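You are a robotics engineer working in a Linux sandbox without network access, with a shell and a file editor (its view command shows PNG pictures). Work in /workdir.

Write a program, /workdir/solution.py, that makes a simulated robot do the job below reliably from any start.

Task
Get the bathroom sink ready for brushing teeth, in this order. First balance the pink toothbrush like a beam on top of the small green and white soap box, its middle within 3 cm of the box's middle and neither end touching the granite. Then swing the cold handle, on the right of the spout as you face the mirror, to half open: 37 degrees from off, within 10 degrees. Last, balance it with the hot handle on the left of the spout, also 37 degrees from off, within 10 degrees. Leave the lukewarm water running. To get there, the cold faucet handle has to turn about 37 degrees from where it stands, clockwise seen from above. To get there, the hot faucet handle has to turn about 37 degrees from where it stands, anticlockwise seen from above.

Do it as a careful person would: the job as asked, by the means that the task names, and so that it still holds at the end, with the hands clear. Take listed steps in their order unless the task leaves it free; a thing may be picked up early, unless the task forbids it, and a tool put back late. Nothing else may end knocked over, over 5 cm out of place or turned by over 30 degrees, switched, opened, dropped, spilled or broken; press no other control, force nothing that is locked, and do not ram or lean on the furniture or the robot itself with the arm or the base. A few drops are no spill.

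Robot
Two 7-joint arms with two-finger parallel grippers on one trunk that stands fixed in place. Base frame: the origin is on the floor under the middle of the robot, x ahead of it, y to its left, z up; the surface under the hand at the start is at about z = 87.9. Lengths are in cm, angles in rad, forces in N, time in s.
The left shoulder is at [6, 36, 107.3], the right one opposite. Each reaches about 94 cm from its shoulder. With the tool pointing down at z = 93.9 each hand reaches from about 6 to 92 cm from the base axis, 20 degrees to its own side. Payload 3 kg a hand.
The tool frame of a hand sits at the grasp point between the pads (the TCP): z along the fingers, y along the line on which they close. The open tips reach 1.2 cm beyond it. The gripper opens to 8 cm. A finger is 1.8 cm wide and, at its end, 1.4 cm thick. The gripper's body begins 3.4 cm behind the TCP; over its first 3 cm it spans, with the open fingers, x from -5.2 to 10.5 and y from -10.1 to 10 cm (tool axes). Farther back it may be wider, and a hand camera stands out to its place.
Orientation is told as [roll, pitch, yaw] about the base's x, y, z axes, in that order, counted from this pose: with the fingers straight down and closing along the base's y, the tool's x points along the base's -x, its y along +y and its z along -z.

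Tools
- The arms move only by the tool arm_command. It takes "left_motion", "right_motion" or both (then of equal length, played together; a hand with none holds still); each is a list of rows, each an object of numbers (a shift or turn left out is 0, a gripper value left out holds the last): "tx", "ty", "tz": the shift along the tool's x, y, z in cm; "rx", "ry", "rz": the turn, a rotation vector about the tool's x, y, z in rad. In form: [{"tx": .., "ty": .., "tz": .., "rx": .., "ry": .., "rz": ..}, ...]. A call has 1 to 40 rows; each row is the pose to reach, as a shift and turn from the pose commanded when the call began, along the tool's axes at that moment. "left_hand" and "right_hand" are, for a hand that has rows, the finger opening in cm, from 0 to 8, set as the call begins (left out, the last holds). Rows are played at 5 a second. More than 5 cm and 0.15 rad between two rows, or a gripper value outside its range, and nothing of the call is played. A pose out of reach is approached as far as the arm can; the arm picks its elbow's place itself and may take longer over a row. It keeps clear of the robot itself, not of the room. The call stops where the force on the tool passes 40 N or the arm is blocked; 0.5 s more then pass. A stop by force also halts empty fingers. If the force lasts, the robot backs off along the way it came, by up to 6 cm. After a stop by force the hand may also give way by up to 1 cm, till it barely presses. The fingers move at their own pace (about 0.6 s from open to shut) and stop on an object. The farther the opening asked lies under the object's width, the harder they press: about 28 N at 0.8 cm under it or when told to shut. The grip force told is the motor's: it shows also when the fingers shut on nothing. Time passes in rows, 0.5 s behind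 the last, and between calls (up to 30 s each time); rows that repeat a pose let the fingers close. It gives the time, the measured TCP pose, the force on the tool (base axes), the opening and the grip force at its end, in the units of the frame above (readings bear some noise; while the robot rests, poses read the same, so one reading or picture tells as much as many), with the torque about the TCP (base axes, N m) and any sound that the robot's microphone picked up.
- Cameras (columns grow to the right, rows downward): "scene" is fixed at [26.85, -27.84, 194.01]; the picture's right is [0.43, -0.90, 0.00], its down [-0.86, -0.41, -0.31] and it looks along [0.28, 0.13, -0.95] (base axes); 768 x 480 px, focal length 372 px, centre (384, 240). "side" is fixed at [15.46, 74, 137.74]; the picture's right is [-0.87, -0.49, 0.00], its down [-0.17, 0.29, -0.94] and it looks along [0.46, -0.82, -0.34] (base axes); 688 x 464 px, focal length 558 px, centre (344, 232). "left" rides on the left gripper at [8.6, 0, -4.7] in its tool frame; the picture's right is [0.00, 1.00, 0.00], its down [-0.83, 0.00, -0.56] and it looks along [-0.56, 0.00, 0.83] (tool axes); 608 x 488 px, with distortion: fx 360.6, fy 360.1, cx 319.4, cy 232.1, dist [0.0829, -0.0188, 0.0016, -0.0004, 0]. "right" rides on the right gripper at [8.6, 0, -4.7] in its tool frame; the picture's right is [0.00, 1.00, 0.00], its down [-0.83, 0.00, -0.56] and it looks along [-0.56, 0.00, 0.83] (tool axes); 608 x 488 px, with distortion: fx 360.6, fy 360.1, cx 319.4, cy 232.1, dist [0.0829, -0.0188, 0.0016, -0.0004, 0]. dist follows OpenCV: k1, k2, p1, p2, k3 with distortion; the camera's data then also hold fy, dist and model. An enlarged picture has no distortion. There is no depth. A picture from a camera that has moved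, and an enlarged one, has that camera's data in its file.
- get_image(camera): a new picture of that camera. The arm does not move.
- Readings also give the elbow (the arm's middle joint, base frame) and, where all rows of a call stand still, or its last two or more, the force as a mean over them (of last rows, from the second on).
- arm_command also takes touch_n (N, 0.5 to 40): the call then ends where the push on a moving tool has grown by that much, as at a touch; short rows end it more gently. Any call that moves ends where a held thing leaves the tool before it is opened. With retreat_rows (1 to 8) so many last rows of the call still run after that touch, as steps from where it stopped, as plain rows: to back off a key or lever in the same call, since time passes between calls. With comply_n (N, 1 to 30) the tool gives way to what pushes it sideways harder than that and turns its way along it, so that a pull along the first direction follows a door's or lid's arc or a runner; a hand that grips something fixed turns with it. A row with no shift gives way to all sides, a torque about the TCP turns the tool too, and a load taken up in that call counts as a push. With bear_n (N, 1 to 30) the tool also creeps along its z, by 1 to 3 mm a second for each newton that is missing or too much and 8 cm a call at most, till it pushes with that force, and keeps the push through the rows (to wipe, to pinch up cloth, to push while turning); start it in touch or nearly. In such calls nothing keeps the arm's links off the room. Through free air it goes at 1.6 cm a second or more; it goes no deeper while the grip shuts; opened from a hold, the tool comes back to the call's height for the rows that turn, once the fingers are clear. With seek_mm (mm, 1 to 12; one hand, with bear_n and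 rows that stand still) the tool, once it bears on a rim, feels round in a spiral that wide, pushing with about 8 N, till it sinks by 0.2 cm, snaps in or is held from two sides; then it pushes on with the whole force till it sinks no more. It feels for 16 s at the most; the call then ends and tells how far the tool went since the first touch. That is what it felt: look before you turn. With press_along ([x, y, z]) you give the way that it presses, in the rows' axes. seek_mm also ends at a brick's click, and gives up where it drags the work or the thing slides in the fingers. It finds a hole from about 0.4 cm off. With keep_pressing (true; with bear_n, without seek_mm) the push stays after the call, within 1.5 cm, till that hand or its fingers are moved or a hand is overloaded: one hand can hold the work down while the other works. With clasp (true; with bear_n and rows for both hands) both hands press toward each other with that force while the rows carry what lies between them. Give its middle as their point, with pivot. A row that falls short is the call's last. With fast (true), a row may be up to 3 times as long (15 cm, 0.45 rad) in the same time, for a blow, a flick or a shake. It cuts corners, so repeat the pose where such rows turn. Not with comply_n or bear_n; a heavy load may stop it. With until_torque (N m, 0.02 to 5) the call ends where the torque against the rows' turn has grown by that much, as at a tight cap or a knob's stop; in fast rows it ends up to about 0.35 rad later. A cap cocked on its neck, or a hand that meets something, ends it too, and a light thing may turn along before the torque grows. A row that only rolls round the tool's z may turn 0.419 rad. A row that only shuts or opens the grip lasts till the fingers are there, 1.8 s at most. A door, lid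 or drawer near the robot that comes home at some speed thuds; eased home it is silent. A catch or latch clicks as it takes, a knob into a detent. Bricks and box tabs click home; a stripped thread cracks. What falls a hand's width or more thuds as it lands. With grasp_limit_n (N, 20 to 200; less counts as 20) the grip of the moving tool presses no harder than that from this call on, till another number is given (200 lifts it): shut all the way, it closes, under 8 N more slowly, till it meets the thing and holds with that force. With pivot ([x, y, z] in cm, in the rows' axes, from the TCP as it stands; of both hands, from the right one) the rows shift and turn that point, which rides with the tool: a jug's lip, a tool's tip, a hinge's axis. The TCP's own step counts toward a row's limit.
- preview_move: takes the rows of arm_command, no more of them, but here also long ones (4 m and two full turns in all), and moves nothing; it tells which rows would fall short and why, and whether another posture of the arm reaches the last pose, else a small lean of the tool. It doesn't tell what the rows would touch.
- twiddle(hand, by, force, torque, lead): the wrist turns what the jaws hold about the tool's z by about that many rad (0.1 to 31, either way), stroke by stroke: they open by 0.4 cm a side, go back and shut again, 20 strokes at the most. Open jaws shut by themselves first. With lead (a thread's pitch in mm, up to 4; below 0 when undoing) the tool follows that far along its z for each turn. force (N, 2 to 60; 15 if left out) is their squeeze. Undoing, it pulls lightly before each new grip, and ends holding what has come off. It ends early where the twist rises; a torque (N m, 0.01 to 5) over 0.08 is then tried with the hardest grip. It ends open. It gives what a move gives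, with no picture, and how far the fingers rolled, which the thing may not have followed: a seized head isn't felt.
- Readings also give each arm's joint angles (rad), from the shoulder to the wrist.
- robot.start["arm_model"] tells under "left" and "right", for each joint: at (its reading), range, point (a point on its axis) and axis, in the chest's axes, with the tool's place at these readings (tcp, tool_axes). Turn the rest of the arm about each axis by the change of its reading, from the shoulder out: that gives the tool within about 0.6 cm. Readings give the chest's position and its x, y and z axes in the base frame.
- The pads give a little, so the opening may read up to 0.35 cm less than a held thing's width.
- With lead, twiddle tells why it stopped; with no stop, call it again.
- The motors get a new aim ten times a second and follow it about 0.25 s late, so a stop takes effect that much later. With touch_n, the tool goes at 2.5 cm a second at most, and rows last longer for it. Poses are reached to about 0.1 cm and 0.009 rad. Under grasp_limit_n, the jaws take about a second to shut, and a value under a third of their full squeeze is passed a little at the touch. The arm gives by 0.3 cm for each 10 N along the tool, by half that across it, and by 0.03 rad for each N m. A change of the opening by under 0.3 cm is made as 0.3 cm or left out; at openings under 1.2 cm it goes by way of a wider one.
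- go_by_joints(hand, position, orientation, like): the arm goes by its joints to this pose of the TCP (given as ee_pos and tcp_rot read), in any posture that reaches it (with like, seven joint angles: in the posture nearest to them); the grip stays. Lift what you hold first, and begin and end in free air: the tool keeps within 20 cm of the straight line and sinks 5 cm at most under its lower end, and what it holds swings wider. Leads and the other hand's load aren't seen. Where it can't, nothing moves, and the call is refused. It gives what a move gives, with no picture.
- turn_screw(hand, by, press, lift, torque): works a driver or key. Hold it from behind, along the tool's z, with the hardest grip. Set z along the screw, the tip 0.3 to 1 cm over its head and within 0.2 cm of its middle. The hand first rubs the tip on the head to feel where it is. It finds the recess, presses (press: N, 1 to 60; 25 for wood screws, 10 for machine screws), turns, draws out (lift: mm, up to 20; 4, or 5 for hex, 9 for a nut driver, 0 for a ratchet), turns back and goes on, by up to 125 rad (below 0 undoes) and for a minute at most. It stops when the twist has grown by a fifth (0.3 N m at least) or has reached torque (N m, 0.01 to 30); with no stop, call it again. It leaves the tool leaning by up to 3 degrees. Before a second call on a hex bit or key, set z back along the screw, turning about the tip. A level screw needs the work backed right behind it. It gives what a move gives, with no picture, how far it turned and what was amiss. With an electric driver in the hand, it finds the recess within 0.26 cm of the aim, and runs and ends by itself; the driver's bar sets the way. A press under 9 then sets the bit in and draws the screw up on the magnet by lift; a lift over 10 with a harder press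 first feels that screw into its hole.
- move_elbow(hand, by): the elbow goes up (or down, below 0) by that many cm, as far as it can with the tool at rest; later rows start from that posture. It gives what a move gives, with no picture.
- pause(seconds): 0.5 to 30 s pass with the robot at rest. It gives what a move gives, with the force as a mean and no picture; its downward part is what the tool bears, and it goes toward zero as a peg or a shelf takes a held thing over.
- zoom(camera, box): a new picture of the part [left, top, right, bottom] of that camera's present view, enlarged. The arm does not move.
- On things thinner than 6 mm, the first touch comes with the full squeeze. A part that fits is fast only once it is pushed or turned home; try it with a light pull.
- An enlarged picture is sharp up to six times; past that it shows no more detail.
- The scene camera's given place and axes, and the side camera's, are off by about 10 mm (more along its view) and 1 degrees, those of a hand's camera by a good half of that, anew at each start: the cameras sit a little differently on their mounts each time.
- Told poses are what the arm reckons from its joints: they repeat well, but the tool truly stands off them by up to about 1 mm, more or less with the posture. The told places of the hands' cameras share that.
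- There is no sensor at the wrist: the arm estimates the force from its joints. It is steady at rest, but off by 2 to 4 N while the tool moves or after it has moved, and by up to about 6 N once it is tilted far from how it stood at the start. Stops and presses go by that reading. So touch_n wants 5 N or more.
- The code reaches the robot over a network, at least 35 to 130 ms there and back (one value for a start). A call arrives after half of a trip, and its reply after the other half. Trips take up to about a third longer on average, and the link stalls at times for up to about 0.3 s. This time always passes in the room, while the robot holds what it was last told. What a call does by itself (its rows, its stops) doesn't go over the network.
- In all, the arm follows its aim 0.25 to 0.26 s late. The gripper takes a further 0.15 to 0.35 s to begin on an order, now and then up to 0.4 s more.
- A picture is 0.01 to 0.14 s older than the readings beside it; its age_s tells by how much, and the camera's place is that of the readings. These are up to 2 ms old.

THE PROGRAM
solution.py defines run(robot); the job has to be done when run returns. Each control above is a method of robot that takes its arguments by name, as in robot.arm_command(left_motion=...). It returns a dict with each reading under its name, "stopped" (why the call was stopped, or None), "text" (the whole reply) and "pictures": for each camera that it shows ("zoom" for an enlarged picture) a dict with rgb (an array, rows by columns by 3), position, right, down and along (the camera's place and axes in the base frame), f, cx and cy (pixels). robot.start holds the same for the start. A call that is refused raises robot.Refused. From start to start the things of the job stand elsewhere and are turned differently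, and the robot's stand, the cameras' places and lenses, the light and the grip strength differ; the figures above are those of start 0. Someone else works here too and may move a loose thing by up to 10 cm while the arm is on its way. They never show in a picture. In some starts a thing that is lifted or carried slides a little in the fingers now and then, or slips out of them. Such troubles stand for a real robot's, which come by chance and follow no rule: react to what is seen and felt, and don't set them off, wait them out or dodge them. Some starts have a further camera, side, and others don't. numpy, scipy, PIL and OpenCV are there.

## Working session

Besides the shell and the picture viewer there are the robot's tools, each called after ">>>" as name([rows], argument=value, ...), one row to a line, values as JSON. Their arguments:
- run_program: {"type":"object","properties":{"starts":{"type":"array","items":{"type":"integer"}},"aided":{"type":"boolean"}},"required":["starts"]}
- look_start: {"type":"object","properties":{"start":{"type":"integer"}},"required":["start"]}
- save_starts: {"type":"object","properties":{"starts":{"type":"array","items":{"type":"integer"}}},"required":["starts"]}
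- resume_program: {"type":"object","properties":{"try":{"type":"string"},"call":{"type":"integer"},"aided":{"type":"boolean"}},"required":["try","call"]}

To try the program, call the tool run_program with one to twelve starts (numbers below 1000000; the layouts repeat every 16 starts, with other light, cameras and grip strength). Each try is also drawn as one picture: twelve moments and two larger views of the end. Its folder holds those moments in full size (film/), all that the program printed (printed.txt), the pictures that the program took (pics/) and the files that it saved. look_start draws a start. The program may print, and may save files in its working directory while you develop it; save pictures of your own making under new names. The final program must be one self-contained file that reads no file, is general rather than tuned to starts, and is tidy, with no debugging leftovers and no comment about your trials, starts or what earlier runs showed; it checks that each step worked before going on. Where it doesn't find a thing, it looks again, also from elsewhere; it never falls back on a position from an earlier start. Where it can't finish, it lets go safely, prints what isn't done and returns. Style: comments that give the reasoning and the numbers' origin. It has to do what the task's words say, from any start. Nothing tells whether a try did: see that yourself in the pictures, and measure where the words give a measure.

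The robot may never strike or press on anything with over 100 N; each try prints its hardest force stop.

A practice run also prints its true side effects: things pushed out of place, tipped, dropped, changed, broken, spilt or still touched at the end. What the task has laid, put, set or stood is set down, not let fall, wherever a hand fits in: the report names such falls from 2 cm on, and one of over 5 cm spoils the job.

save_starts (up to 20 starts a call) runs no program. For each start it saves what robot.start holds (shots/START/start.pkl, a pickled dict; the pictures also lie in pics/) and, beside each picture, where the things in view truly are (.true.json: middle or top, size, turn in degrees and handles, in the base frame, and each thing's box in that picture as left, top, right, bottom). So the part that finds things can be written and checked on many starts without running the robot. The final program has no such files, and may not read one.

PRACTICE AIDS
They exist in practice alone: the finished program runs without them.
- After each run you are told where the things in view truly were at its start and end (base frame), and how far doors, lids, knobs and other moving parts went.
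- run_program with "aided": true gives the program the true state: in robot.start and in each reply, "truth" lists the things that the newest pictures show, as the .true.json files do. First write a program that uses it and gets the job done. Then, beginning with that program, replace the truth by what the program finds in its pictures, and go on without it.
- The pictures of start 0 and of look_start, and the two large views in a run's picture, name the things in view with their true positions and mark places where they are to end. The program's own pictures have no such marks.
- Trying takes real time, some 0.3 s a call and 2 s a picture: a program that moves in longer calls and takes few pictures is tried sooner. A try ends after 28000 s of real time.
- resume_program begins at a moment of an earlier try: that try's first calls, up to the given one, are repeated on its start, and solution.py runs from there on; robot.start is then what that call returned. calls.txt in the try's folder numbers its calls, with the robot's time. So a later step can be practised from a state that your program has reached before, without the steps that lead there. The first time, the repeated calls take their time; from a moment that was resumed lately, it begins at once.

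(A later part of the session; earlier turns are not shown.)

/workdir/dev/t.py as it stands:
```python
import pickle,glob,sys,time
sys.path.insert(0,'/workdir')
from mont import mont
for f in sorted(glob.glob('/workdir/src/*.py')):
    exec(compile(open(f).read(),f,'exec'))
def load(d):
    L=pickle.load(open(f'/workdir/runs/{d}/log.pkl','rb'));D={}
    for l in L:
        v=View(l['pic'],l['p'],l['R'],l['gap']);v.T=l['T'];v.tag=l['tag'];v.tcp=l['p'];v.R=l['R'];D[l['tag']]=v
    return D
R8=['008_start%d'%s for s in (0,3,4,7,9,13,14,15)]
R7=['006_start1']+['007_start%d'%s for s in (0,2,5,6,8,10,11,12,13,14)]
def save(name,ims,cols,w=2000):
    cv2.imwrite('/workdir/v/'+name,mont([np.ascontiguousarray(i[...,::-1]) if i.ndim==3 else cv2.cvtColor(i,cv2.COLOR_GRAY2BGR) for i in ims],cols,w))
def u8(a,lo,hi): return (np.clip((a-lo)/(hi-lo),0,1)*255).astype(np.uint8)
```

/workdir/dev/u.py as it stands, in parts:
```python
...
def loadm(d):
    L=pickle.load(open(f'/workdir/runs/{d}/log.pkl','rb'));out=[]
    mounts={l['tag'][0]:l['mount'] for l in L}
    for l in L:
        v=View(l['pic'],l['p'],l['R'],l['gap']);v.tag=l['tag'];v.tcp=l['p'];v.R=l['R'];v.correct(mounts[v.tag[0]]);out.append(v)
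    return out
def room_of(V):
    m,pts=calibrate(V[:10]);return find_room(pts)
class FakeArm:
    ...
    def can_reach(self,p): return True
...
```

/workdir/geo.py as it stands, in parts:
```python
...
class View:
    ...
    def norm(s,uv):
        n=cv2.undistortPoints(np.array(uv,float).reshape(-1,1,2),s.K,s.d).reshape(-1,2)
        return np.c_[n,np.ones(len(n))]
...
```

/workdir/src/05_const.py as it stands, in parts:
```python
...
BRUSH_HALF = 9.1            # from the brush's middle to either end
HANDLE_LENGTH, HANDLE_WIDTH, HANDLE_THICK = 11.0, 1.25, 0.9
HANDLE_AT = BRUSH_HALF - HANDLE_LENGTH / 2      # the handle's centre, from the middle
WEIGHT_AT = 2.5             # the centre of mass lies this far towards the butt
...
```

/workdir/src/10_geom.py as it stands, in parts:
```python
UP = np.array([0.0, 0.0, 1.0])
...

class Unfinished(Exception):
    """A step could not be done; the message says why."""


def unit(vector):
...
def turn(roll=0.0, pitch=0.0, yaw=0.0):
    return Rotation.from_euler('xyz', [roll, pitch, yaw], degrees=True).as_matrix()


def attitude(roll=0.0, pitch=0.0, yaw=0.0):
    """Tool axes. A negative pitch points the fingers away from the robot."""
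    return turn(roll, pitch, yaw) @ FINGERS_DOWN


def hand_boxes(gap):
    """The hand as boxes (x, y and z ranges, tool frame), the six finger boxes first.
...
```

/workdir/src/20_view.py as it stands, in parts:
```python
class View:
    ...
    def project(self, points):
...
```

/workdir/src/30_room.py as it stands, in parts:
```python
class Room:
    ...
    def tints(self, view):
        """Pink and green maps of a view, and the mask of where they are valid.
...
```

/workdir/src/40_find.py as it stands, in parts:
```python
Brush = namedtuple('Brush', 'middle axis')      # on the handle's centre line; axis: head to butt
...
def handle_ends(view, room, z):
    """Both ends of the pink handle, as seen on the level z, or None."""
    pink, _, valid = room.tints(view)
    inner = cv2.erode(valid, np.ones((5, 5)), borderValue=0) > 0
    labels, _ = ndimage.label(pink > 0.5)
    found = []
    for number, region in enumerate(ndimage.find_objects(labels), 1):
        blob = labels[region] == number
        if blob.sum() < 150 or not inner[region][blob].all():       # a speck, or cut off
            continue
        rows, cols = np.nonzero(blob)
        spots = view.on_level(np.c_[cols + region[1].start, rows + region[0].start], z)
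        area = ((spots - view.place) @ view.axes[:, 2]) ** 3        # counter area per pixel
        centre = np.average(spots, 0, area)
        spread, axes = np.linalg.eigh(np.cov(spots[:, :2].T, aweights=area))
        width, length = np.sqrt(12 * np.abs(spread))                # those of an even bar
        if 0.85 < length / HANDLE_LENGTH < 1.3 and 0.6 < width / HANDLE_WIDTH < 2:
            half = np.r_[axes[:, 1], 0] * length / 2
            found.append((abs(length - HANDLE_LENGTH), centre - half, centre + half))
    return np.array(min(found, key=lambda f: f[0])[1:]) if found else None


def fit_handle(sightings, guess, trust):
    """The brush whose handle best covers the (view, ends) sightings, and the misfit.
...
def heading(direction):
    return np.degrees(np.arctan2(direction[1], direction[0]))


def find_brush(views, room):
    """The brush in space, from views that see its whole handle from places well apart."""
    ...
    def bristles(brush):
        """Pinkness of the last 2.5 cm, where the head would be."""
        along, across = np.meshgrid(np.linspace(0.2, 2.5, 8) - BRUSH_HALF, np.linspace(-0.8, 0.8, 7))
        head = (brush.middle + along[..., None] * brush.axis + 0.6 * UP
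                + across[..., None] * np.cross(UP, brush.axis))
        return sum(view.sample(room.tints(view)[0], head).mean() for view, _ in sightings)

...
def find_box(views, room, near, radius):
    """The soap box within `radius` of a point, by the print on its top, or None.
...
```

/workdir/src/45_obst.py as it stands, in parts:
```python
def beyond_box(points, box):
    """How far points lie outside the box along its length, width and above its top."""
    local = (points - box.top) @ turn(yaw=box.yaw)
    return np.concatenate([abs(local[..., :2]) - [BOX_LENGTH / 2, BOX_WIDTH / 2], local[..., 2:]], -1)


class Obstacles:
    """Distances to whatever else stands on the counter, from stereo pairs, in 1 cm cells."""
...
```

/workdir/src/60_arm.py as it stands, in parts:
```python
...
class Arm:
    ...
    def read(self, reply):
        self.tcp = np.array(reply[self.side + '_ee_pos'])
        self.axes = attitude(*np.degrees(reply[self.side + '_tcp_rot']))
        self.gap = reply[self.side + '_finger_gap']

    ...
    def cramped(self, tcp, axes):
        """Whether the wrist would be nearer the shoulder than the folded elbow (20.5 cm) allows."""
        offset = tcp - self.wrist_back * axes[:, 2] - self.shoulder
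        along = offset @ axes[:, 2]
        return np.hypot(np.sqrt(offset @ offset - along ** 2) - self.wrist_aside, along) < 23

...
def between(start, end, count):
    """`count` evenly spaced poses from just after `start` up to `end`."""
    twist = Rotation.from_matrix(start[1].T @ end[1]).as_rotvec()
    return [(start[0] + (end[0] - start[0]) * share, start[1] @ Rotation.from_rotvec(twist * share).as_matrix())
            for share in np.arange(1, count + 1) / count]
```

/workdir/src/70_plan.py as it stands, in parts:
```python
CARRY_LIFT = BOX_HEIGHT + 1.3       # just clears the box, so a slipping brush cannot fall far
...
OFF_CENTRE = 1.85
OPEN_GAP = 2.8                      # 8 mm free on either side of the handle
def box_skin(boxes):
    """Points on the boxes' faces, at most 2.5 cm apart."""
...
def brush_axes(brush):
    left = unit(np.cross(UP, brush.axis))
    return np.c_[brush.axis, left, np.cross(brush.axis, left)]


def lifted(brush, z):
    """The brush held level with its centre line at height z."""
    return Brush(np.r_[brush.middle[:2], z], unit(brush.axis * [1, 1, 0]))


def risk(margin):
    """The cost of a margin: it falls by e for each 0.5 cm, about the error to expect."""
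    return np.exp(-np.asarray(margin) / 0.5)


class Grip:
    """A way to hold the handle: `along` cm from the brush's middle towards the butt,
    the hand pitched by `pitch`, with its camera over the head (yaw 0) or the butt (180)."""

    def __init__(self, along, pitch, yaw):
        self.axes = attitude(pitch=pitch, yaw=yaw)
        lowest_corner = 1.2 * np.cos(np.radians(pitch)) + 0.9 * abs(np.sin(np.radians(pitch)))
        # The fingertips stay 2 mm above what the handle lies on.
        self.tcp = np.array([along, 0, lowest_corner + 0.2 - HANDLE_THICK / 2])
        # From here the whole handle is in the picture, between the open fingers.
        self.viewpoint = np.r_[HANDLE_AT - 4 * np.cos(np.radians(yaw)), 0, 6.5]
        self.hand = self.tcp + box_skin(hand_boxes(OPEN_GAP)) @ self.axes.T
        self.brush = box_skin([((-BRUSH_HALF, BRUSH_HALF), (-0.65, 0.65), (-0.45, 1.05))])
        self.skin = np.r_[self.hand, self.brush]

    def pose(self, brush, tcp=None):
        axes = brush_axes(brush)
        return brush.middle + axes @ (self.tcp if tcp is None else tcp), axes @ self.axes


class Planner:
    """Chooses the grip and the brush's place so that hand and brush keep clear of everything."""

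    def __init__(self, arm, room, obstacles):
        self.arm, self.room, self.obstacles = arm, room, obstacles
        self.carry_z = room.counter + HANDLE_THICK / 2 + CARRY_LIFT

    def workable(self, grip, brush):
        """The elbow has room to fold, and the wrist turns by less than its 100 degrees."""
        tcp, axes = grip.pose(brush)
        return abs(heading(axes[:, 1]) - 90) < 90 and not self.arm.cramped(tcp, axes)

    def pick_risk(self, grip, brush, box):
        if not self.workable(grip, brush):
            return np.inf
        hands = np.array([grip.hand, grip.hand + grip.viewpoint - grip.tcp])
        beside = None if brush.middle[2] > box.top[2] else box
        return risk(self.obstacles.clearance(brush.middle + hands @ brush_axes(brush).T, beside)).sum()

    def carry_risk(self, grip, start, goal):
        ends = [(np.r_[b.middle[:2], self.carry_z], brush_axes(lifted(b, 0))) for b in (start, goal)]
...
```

View /workdir/v/a.png

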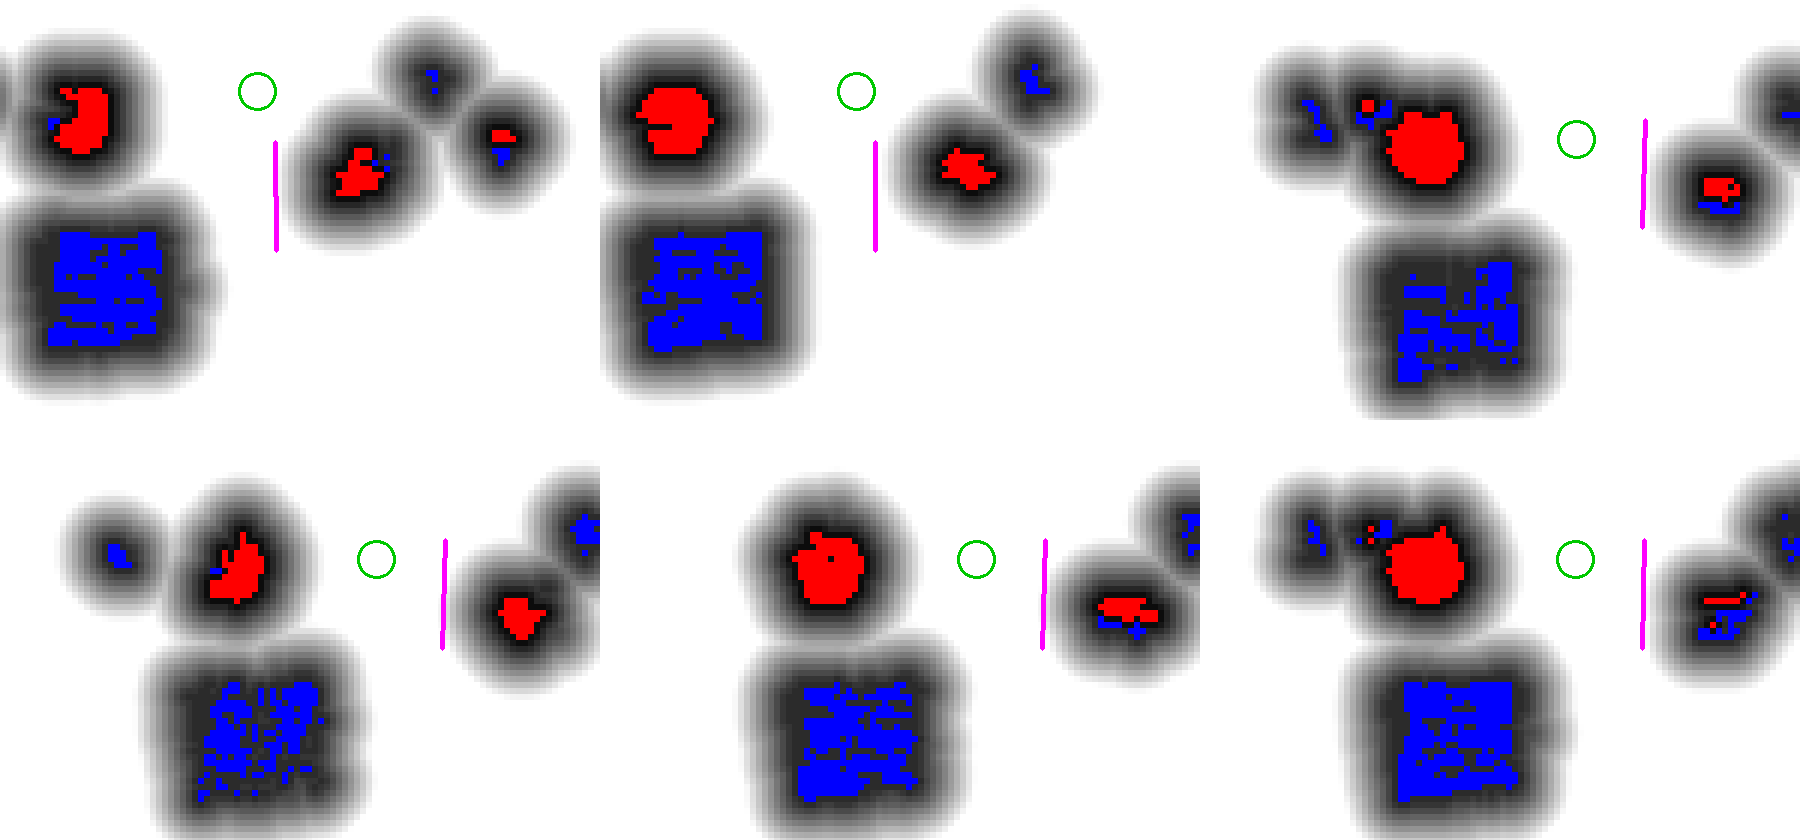

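View /workdir/v/b.png

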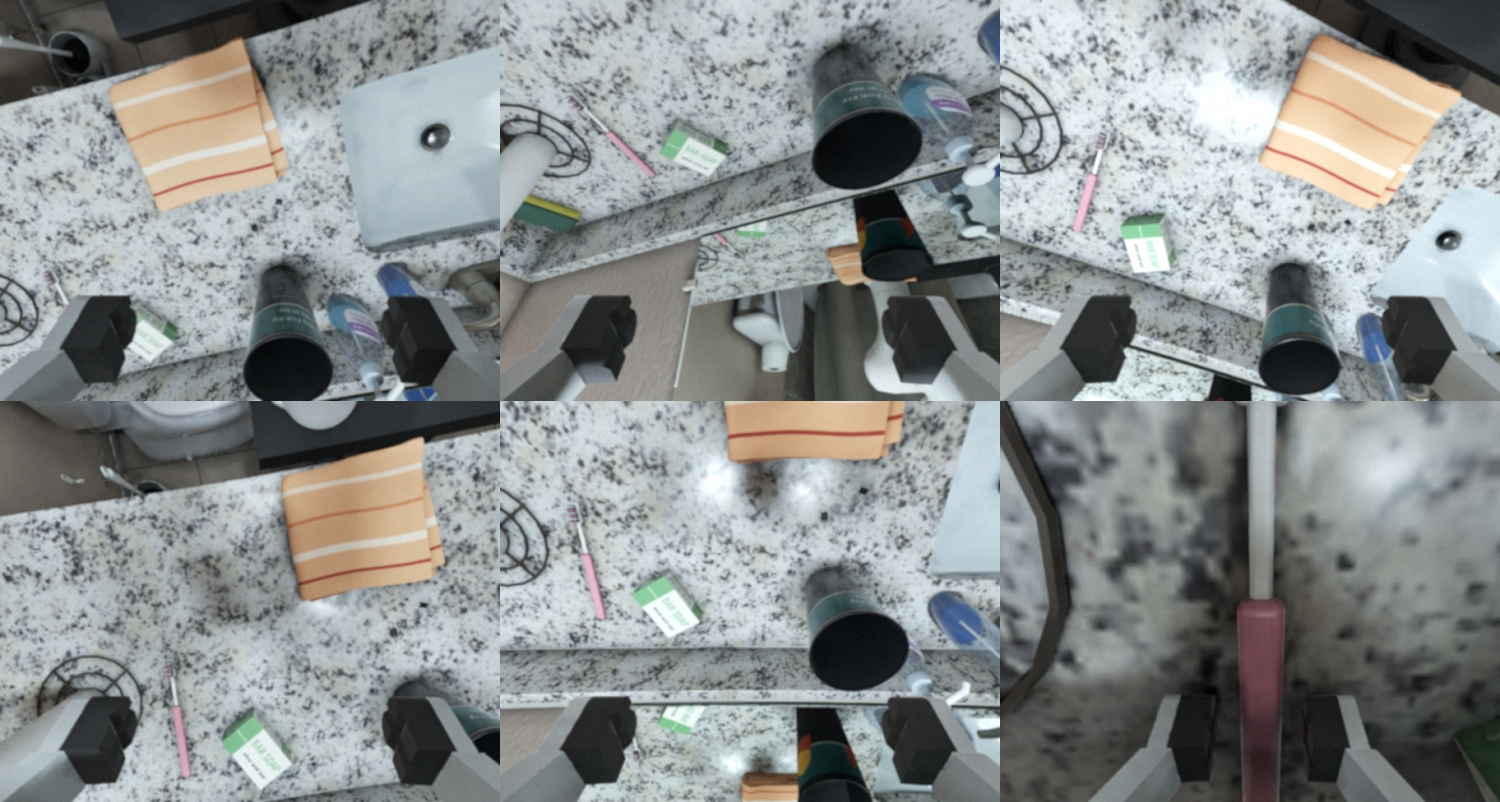

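```bash
cd /workdir; cat > dev/t15.py <<'EOF'
exec(open('/workdir/dev/u.py').read())
ims=[]
for d,i,T,h in (('011_start14',84,(61.6,-57.6),-1),('010_start0',13,(74.8,-39.4),-42),('011_start3',13,(73.2,-39.7),-36),('011_start13',13,(61.2,-20.5),30),('011_start14',0,(48.9,-64.3),0),('011_start15',0,(48.5,-38.6),0)):
    V=loadm(d);room=room_of(V);ax=turn(yaw=h)[:,0]
    z=room.counter+0.45+(3.2 if i else 0)
    out=[]
    for v in V[i:i+10]:
        e=handle_ends(v,room,room.counter+0.45)
        if e is None: continue
        e=v.place+(e-v.place)*((z-v.place[2])/(e[:,2:]-v.place[2]))
        a=np.sort((e-[*T,0])@ax);out.append('%s %.2f %.2f'%(v.tag,*a))
        if len(out) in (1,3) and i:
            c=v.project(np.r_[T,z]+3*ax).astype(int);sl=np.s_[max(c[1]-60,0):c[1]+60,max(c[0]-60,0):c[0]+60]
            ims+=[cv2.resize(x[sl],(300,300)) for x in (v.rgb,np.dstack([u8(room.tints(v)[0],0,1)]*3))]
    print(d,' | '.join(out))
save('a.png',ims,4,1200)
EOF
python3 dev/t15.py
```

```text
011_start14 r84 -1.16 9.81 | r85 -1.09 9.96 | r86 -1.21 9.72 | r87 -1.19 9.86 | r88 -1.16 9.91 | r89 -1.11 9.91 | r90 -1.26 9.73 | r92 -1.22 9.78 | r93 -1.19 9.75
010_start0 r15 -1.36 10.00 | r16 -1.26 9.96 | r18 -1.15 9.99 | r21 -1.35 9.85 | r22 -1.34 9.80
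011_start3 r15 -1.24 9.94 | r16 -1.25 9.90 | r21 -1.43 9.58 | r22 -1.42 9.62
011_start13 r13 -1.88 9.21 | r14 -1.91 9.26 | r15 -1.82 9.13 | r16 -1.90 9.17 | r17 -1.87 9.27 | r18 -1.92 9.31 | r19 -1.88 9.15 | r20 -1.86 9.22 | r21 -1.88 9.05 | r22 -1.86 9.12
011_start14 r1 -1.86 9.08 | r2 -1.89 9.03 | r3 -1.89 9.08 | r4 -1.81 9.19 | r5 -1.76 9.15 | r6 -1.89 9.10 | r7 -1.84 9.10 | r8 -1.84 9.03 | r9 -1.92 9.06
011_start15 r0 -1.90 8.86 | r1 -1.97 8.85 | r2 -2.00 8.76 | r3 -2.03 8.79 | r4 -2.00 8.89 | r5 -1.91 8.89 | r6 -1.99 8.85 | r7 -1.81 8.96
```

View /workdir/v/a.png

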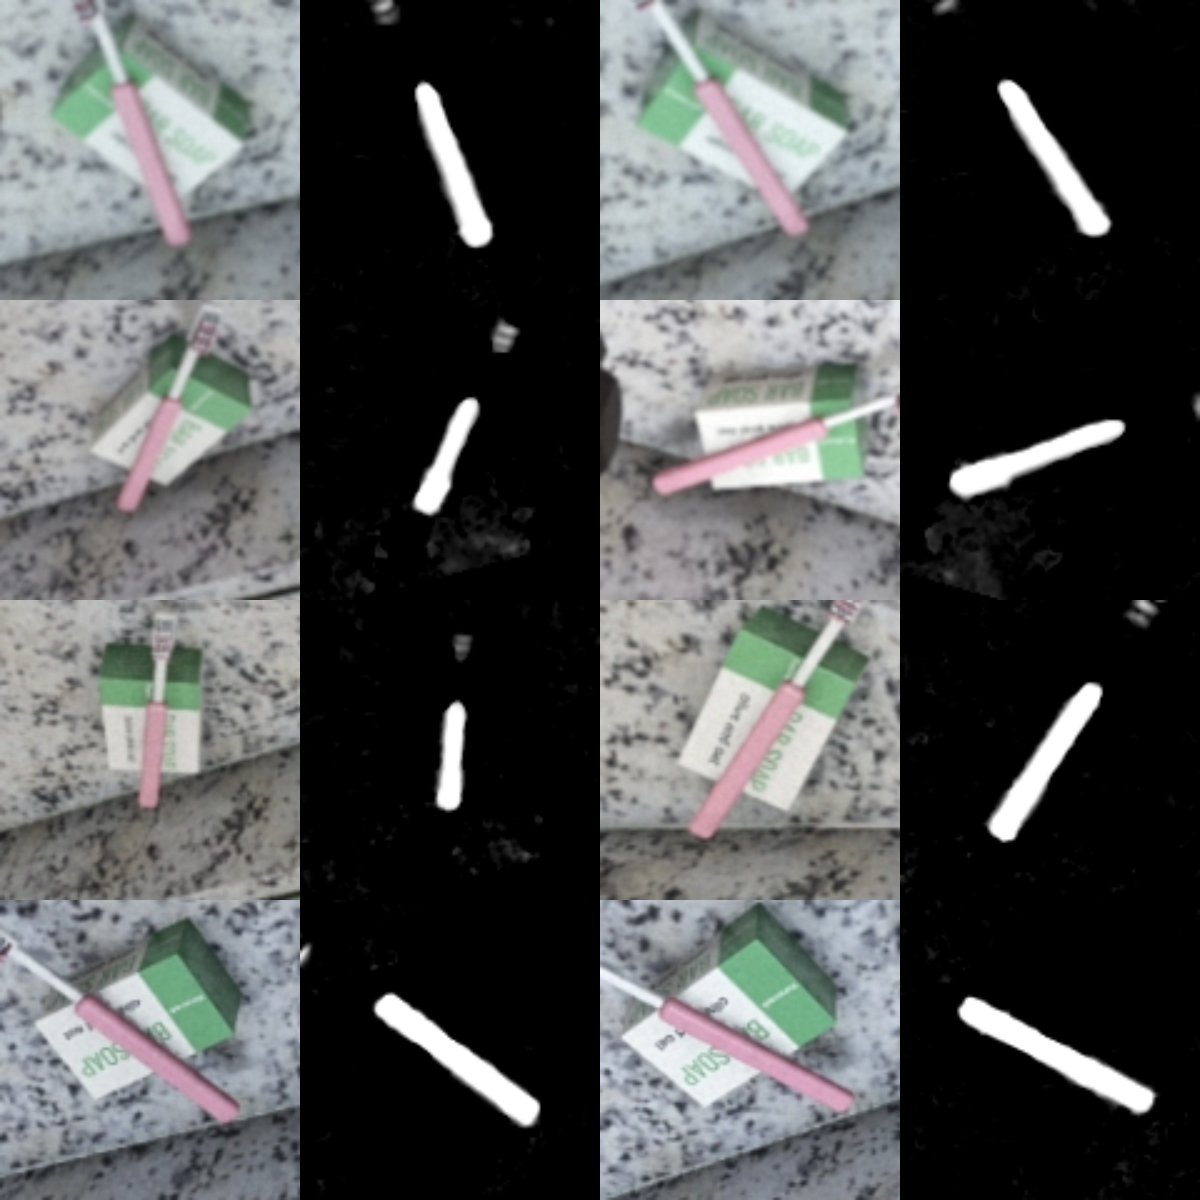

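```bash
cd /workdir; python3 - <<'EOF'
s=open('src/40_find.py').read()
s=s.replace("""            half = np.r_[axes[:, 1], 0] * length / 2
            found.append((abs(length - HANDLE_LENGTH), centre - half, centre + half))
    return np.array(min(found, key=lambda f: f[0])[1:]) if found else None
""","""            # The blob is fatter over dark ground, so its extremes tell more than its centre.
            axis = np.r_[axes[:, 1], 0]
            ends = centre + np.outer(np.percentile((spots - centre) @ axis, [0.5, 99.5]), axis)
            found.append((abs(length - HANDLE_LENGTH), ends))
    return min(found, key=lambda f: f[0])[1] if found else None
""")
open('src/40_find.py','w').write(s)
EOF
cat > dev/t16.py <<'EOF'
exec(open('/workdir/dev/u.py').read())
for d,i,T,h in (('011_start14',84,(61.6,-57.6),-1),('010_start0',13,(74.8,-39.4),-42),('011_start3',13,(73.2,-39.7),-36),('011_start13',13,(61.2,-20.5),30),('011_start12',23,(69.8,-37.5),-42),('010_start6',13,(63,-41.3),-24),('010_start7',24,(61.2,-37.2),-1),('011_start15',13,(68.7,-44.1),0),
   ('011_start14',0,(48.9,-64.3),0),('011_start15',0,(48.5,-38.6),0),('011_start10',0,(46.6,-42.4),0),('011_start12',0,(54,-41),0),('010_start6',0,(33.1,-46.9),0)):
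    V=loadm(d);room=room_of(V);ax=turn(yaw=h)
    b=find_brush(V[i:i+10],room);s=''
    if not i:
        k=[k for k,v in enumerate(V) if v.tcp[2]<110][0];e=handle_ends(V[k],room,b.middle[2])
        if e is not None: s=((fit_handle([(V[k],e)],b,100)[0].middle-[*T,0])@ax)[:2].round(2)
    print(d,i,((b.middle-[*T,0])@ax).round(2),s)
EOF
python3 dev/t16.py; python3 - <<'EOF'
import pickle,glob
st=pickle.load(open(sorted(glob.glob('/workdir/shots/*/start.pkl'))[0],'rb'));print(st['arm_model']['right']['range'])
EOF
```

```text
011_start14 84 [ 0.27 -0.2  91.62] 
010_start0 13 [ 0.21 -0.18 91.59] 
011_start3 13 [ 1.800e-01 -6.000e-02  9.156e+01] 
011_start13 13 [-1.300e-01 -7.000e-02  9.159e+01] 
011_start12 23 [1.000e-01 8.000e-02 9.153e+01] 
010_start6 13 [ 1.100e-01 -4.000e-02  9.158e+01] 
010_start7 24 [1.00e-01 2.00e-02 9.16e+01] 
011_start15 13 [-2.000e-01 -1.000e-02  9.152e+01] 
011_start14 0 [-1.000e-02 -1.900e-01  8.842e+01] 
011_start15 0 [-0.25 -0.09 88.32] [-0.19 -0.06]
011_start10 0 [7.000e-02 3.000e-02 8.832e+01] [0.01 0.04]
011_start12 0 [-4.000e-02  1.000e-02  8.833e+01] [ 0.03 -0.01]
010_start6 0 [-8.000e-02  4.000e-02  8.838e+01] [-0.1   0.01]
[[-2.86234, 2.86234], [-1.72788, 1.72788], [-2.86234, 2.86234], [0.10472, 3.03687], [-2.86234, 2.86234], [-0.57596, 3.12414], [-3.64774, 2.07694]]
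```

```bash
cd /workdir; python3 - <<'EOF'
s=open('src/70_plan.py').read()
a=s.index("class Grip:")
s=s[:a]+'''class Grip:
    """A way to hold the handle: `along` cm from the brush's middle towards the butt,
    the hand pitched by `pitch`, with its camera over the head (yaw 0) or the butt (180)."""

    def __init__(self, along, pitch, yaw):
        self.axes = attitude(pitch=pitch, yaw=yaw)
        lowest_corner = 1.2 * np.cos(np.radians(pitch)) + 0.9 * abs(np.sin(np.radians(pitch)))
        # The fingertips stay 2 mm above what the handle lies on.
        self.tcp = np.array([along, 0, lowest_corner + 0.2 - HANDLE_THICK / 2])
        self.viewpoint = min(filter(self.sees_handle, [np.r_[x, 0, 6.5] for x in np.arange(-4, 11, 0.5)]),
                             key=lambda tcp: abs(tcp[0] - along))
        self.hand = self.tcp + box_skin(hand_boxes(OPEN_GAP)) @ self.axes.T
        self.skin = np.r_[self.hand, BRUSH_SKIN]
        # Other things being equal, an upright grip near the centre of mass is the surest.
        self.cost = 0.01 * abs(along - WEIGHT_AT) + 0.001 * abs(pitch)

    def sees_handle(self, tcp):
        """The picture spans 1 to 69 degrees from the fingers' direction; 5 are kept spare."""
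        ends = np.outer(HANDLE_AT + np.array([-0.5, 0.5]) * HANDLE_LENGTH, [1, 0, 0])
        x, _, z = ((ends - tcp) @ self.axes - CAMERA_ON_HAND).T
        return (abs(np.degrees(np.arctan2(-x, z)) - 35) < 29).all()

    def pose(self, brush, tcp=None):
        axes = brush_axes(brush)
        return brush.middle + axes @ (self.tcp if tcp is None else tcp), axes @ self.axes


BRUSH_SKIN = box_skin([((-BRUSH_HALF, BRUSH_HALF), (-0.65, 0.65), (-0.45, 1.05))])
# Pitched further back than -12 degrees, the camera would meet the bristles.
GRIPS = [Grip(*grip) for grip in itertools.product((-0.8, 0.6, 2, 4.5, 7.3), (-12, 0, 10, 22, 34), (0, 180))]
Plan = namedtuple('Plan', 'cost grip goal on_box')


class Planner:
    """Chooses the grip and the brush's place so that hand and brush keep clear of everything."""

    def __init__(self, arm, room, obstacles, box):
        self.arm, self.room, self.obstacles, self.box = arm, room, obstacles, box
        self.lying_z = room.counter + HANDLE_THICK / 2
        self.carry_z = self.lying_z + CARRY_LIFT

    def workable(self, grip, brush):
        """The elbow has room to fold, and the wrist turns by less than its 100 degrees."""
        tcp, axes = grip.pose(brush)
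        return abs(heading(axes[:, 1]) - 90) < 90 and not self.arm.cramped(tcp, axes)

    def pick_risk(self, grip, brush):
        if not self.workable(grip, brush):
            return np.inf
        hands = np.array([grip.hand, grip.hand + grip.viewpoint - grip.tcp])
        beside = None if brush.middle[2] > self.box.top[2] else self.box
        clearance = self.obstacles.clearance(brush.middle + hands @ brush_axes(brush).T, beside)
        return grip.cost + risk(clearance.min())

    def carry_risk(self, grip, start, goal):
        ends = [(np.r_[b.middle[:2], self.carry_z], brush_axes(lifted(b, 0))) for b in (start, goal)]
        skins = np.array([middle + grip.skin @ axes.T for middle, axes in between(*ends, 16)[:-1]])
        return risk(self.obstacles.clearance(skins).min())

    def goals_on_box(self, grip, start):
        """The dozen best places for the brush on the box, each with its risk.

        Close to the backsplash the brush has to lie at a slant, and beside the
        cup the hand has to turn away; elsewhere it keeps its direction.
        """
        box, steps = self.box, np.arange(-4, 5) * 0.38
        shifts = np.array([(x, y, 0) for x in steps for y in steps if np.hypot(x, y) < OFF_CENTRE - 0.25])
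        middles = box.top + shifts + HANDLE_THICK / 2 * UP
        options = []
        for yaw in heading(start.axis) + np.arange(-180, 180, 6):
            axes = turn(yaw=yaw)
            if not self.workable(grip, Brush(box.top, axes[:, 0])):
                continue
            weights = middles + WEIGHT_AT * axes[:, 0]
            cost = (risk(self.obstacles.clearance(middles[:, None] + grip.skin @ axes.T))
                    + risk(-beyond_box(weights, box)[:, :2].max(1))             # it must not tip
                    # The middle by length and the one by weight both stay near the box's.
                    + 0.3 * risk(OFF_CENTRE - np.linalg.norm(shifts, axis=1))
                    + 0.5 * risk(3 - np.linalg.norm((weights - box.top)[:, :2], axis=1))
                    + 0.1 * abs(yaw - heading(start.axis)) / 90)
            options.append((cost.min(), Brush(middles[cost.argmin()], axes[:, 0])))
        return sorted(options, key=lambda option: option[0])[:12]

    def resting_places(self, brush):
        """Bare granite near the way to the box, where the brush may be laid down."""
        way = self.box.top - brush.middle
        for share, aside in itertools.product(np.arange(0, 0.8, 0.1), (0, -4, 4, -8, 8)):
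            middle = brush.middle + share * way + aside * self.room.axes[:, 1]
            place = lifted(Brush(middle, brush.axis), self.lying_z)
            if self.obstacles.clearance(place.middle + BRUSH_SKIN @ brush_axes(place).T, self.box) > 2.5:
                yield place

    def plan(self, brush, grips):
        """The plan of least risk that the arm can reach, or None.

        Near the robot or the towel stand only an awkward grip may get at the brush.
        If that will not do at the box, the brush is first laid down, to be taken anew.
        """
        picks = {grip: self.pick_risk(grip, brush) for grip in grips}
        goals = {grip: self.goals_on_box(grip, brush) for grip in grips}
        grips = sorted((grip for grip in grips if picks[grip] < 1.2), key=picks.get)
        plans = [Plan(picks[grip] + cost + self.carry_risk(grip, brush, goal), grip, goal, True)
                 for grip in grips for cost, goal in goals[grip]]

        finishers = sorted((grip for grip in goals if goals[grip]), key=lambda grip: goals[grip][0][0])
        for place in self.resting_places(brush):
            # The elbow must have room even if the brush ends 1 cm nearer than meant.
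            nearer = place._replace(middle=place.middle - self.room.axes[:, 0])
            finish = min((self.pick_risk(grip, nearer) + goals[grip][0][0] for grip in finishers[:8]),
                         default=np.inf)
            for grip in grips[:3]:
                cost = picks[grip] + self.carry_risk(grip, brush, place) + self.pick_risk(grip, place)
                plans.append(Plan(cost + finish + 0.2, grip, place, False))     # 0.2: handling it twice

        plans = sorted((plan for plan in plans if plan.cost < 2.5), key=lambda plan: plan.cost)
        for plan in plans[:60]:
            grip, goal = plan.grip, plan.goal
            if self.arm.can_reach([grip.pose(brush, grip.viewpoint), grip.pose(brush),
                                   grip.pose(lifted(goal, self.carry_z)), grip.pose(goal)]):
                return plan
        return None


'''
open('src/70_plan.py','w').write(s)
s=open('src/10_geom.py').read()
s=s.replace("\n\n\nclass Unfinished","\nCAMERA_ON_HAND = np.array([8.6, 0, -4.7])   # tool frame, from the data sheet\n\n\nclass Unfinished")
open('src/10_geom.py','w').write(s)
EOF
cat > dev/t17.py <<'EOF'
exec(open('/workdir/dev/u.py').read())
import multiprocessing as mp
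def one(s):
    d=('010_start%d' if s in (0,1,2,4,5,6,7) else '011_start%d')%s
    V=loadm(d);room=room_of(V);vs=V[:10]
    brush=find_brush(vs,room);box=find_box(vs,room,(room.origin[0]-30,-45),40)
    ob=Obstacles(vs,room,brush,box);pl=Planner(FakeArm(),room,ob,box)
    out=[]
    for r,a in [(0,0)]+[(9.5,a) for a in range(0,360,45)]+[(6,a) for a in (270,315)]:
        b=brush._replace(middle=brush.middle+r*turn(yaw=a)[:,0])
        if r and ob.clearance(b.middle+BRUSH_SKIN@brush_axes(b).T,box)<1: out.append('   -   ');continue
        t=time.time();p=pl.plan(b,GRIPS);t=time.time()-t
        out.append('None   ' if p is None else '%.2f%s(%.0f,%.0f)'%(p.cost,'' if p.on_box else 'H',p.grip.tcp[0],-np.degrees(np.arcsin(p.grip.axes[0,2]))))
    return '%2d %.0fs '%(s,t)+' '.join(out)
if __name__=='__main__':
    with mp.Pool(os.cpu_count()) as P:
        for l in P.imap(one,[0,1,2,3,4,5,6,7,9,10,11,12,13,14,15]): print(l,flush=True)
EOF
nproc; OMP_NUM_THREADS=1 timeout 570 python3 dev/t17.py
```

```text
2
 0 4s 0.52(-1,-12) 0.54(-1,-12) 0.53(-1,-12) 0.53(-1,-12) 0.73H(2,-0) 0.73H(2,-0) 0.52(-1,-12) 0.52(-1,-12) 0.53(-1,-12) 0.52(-1,-12) 0.53(-1,-12)
 1 4s 0.13(2,-0)    -       -    0.16(2,-0) 0.14(2,-0) 0.14(2,10) 0.13(2,-0) 0.15(2,-0) 0.17(1,-12) 0.13(2,-0)    -   
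 2 4s 0.14(2,-0)    -       -       -       -    0.16(2,10) 0.13(2,-0) 0.13(2,-0) 0.13(2,-0) 0.13(2,-0) 0.13(2,-0)
 3 4s 0.20(-1,-12) 0.21(-1,-12) 0.21(-1,-0) 0.21(-1,-0) 0.27(-1,10) 0.33(1,10) 0.30(-1,-0) 0.24(-1,-12) 0.32(-1,-12) 0.21(-1,-12) 0.21(-1,-12)
 4 4s 0.08(2,-0)    -       -       -       -    0.10(2,10) 0.08(2,-0) 0.08(2,-0) 0.09(2,-0) 0.08(2,-0) 0.08(2,-0)
 5 4s 0.48(-1,-0) 0.42(-1,-12)    -       -       -    0.68H(4,10) 0.62H(2,-0) 0.41(-1,-12) 0.42(-1,-12) 0.41(-1,-12) 0.42(-1,-12)
 6 4s 0.31(-1,10) 0.22(-1,-0) 0.22(-1,-0) 0.45H(2,10) 0.49H(2,34) 0.49H(2,34) 0.47H(2,22) 0.22(-1,-0) 0.22(-1,-12) 0.26(1,-0) 0.22(-1,-0)
 7 4s 0.12(2,-0) 0.13(2,-12) 0.12(2,-0) 0.15(2,10) 0.37H(2,22) 0.37H(2,22) 0.15(1,10) 0.15(1,-12) 0.16(-1,-12) 0.13(2,-0) 0.14(2,-12)
 9 4s 0.16(2,-0) 0.14(2,-0)    -       -       -    0.18(1,10) 0.13(2,-0) 0.13(2,-0) 0.13(2,-0) 0.13(2,-0) 0.13(2,-0)
10 4s 0.09(2,-0) 0.12(2,-12)    -    0.11(2,-0) 0.11(2,-0) 0.09(2,-0) 0.09(2,-0) 0.11(2,-12) 0.14(-1,-12) 0.10(2,-0) 0.11(2,-12)
11 4s 0.19(2,-0)    -       -       -       -    0.17(2,-12) 0.17(2,-12) 0.17(2,-12) 0.17(2,-12) 0.17(2,-12) 0.17(2,-12)
12 4s 1.46H(7,10)    -       -    0.63(-1,-12) 0.61(-1,-12) 0.62(-1,-12) 0.86H(2,-12)    -    None    None    None   
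13 4s 0.20(1,-12) 0.21(1,-12) 0.21(-1,-0) 0.20(1,-12) 0.20(1,-12) 0.22(1,-0) 0.20(1,-12) 0.55H(-1,-12) 0.58H(7,10) 0.53H(-1,-12) None   
14 3s 0.16(1,-0)    -       -    0.15(2,-12) 0.15(1,-0) 0.15(1,-0) 0.20(1,-12) 0.50H(-1,-12) 1.22H(4,10) 0.40(-1,-12) 1.79H(7,10)
15 4s 0.13(2,-0)    -    0.13(2,-0) 0.21(7,-12) 0.16(4,-0) 0.13(2,-0) 0.13(2,-0) 0.15(2,-12) 0.14(2,-0) 0.13(2,-0) 0.13(2,-0)
```

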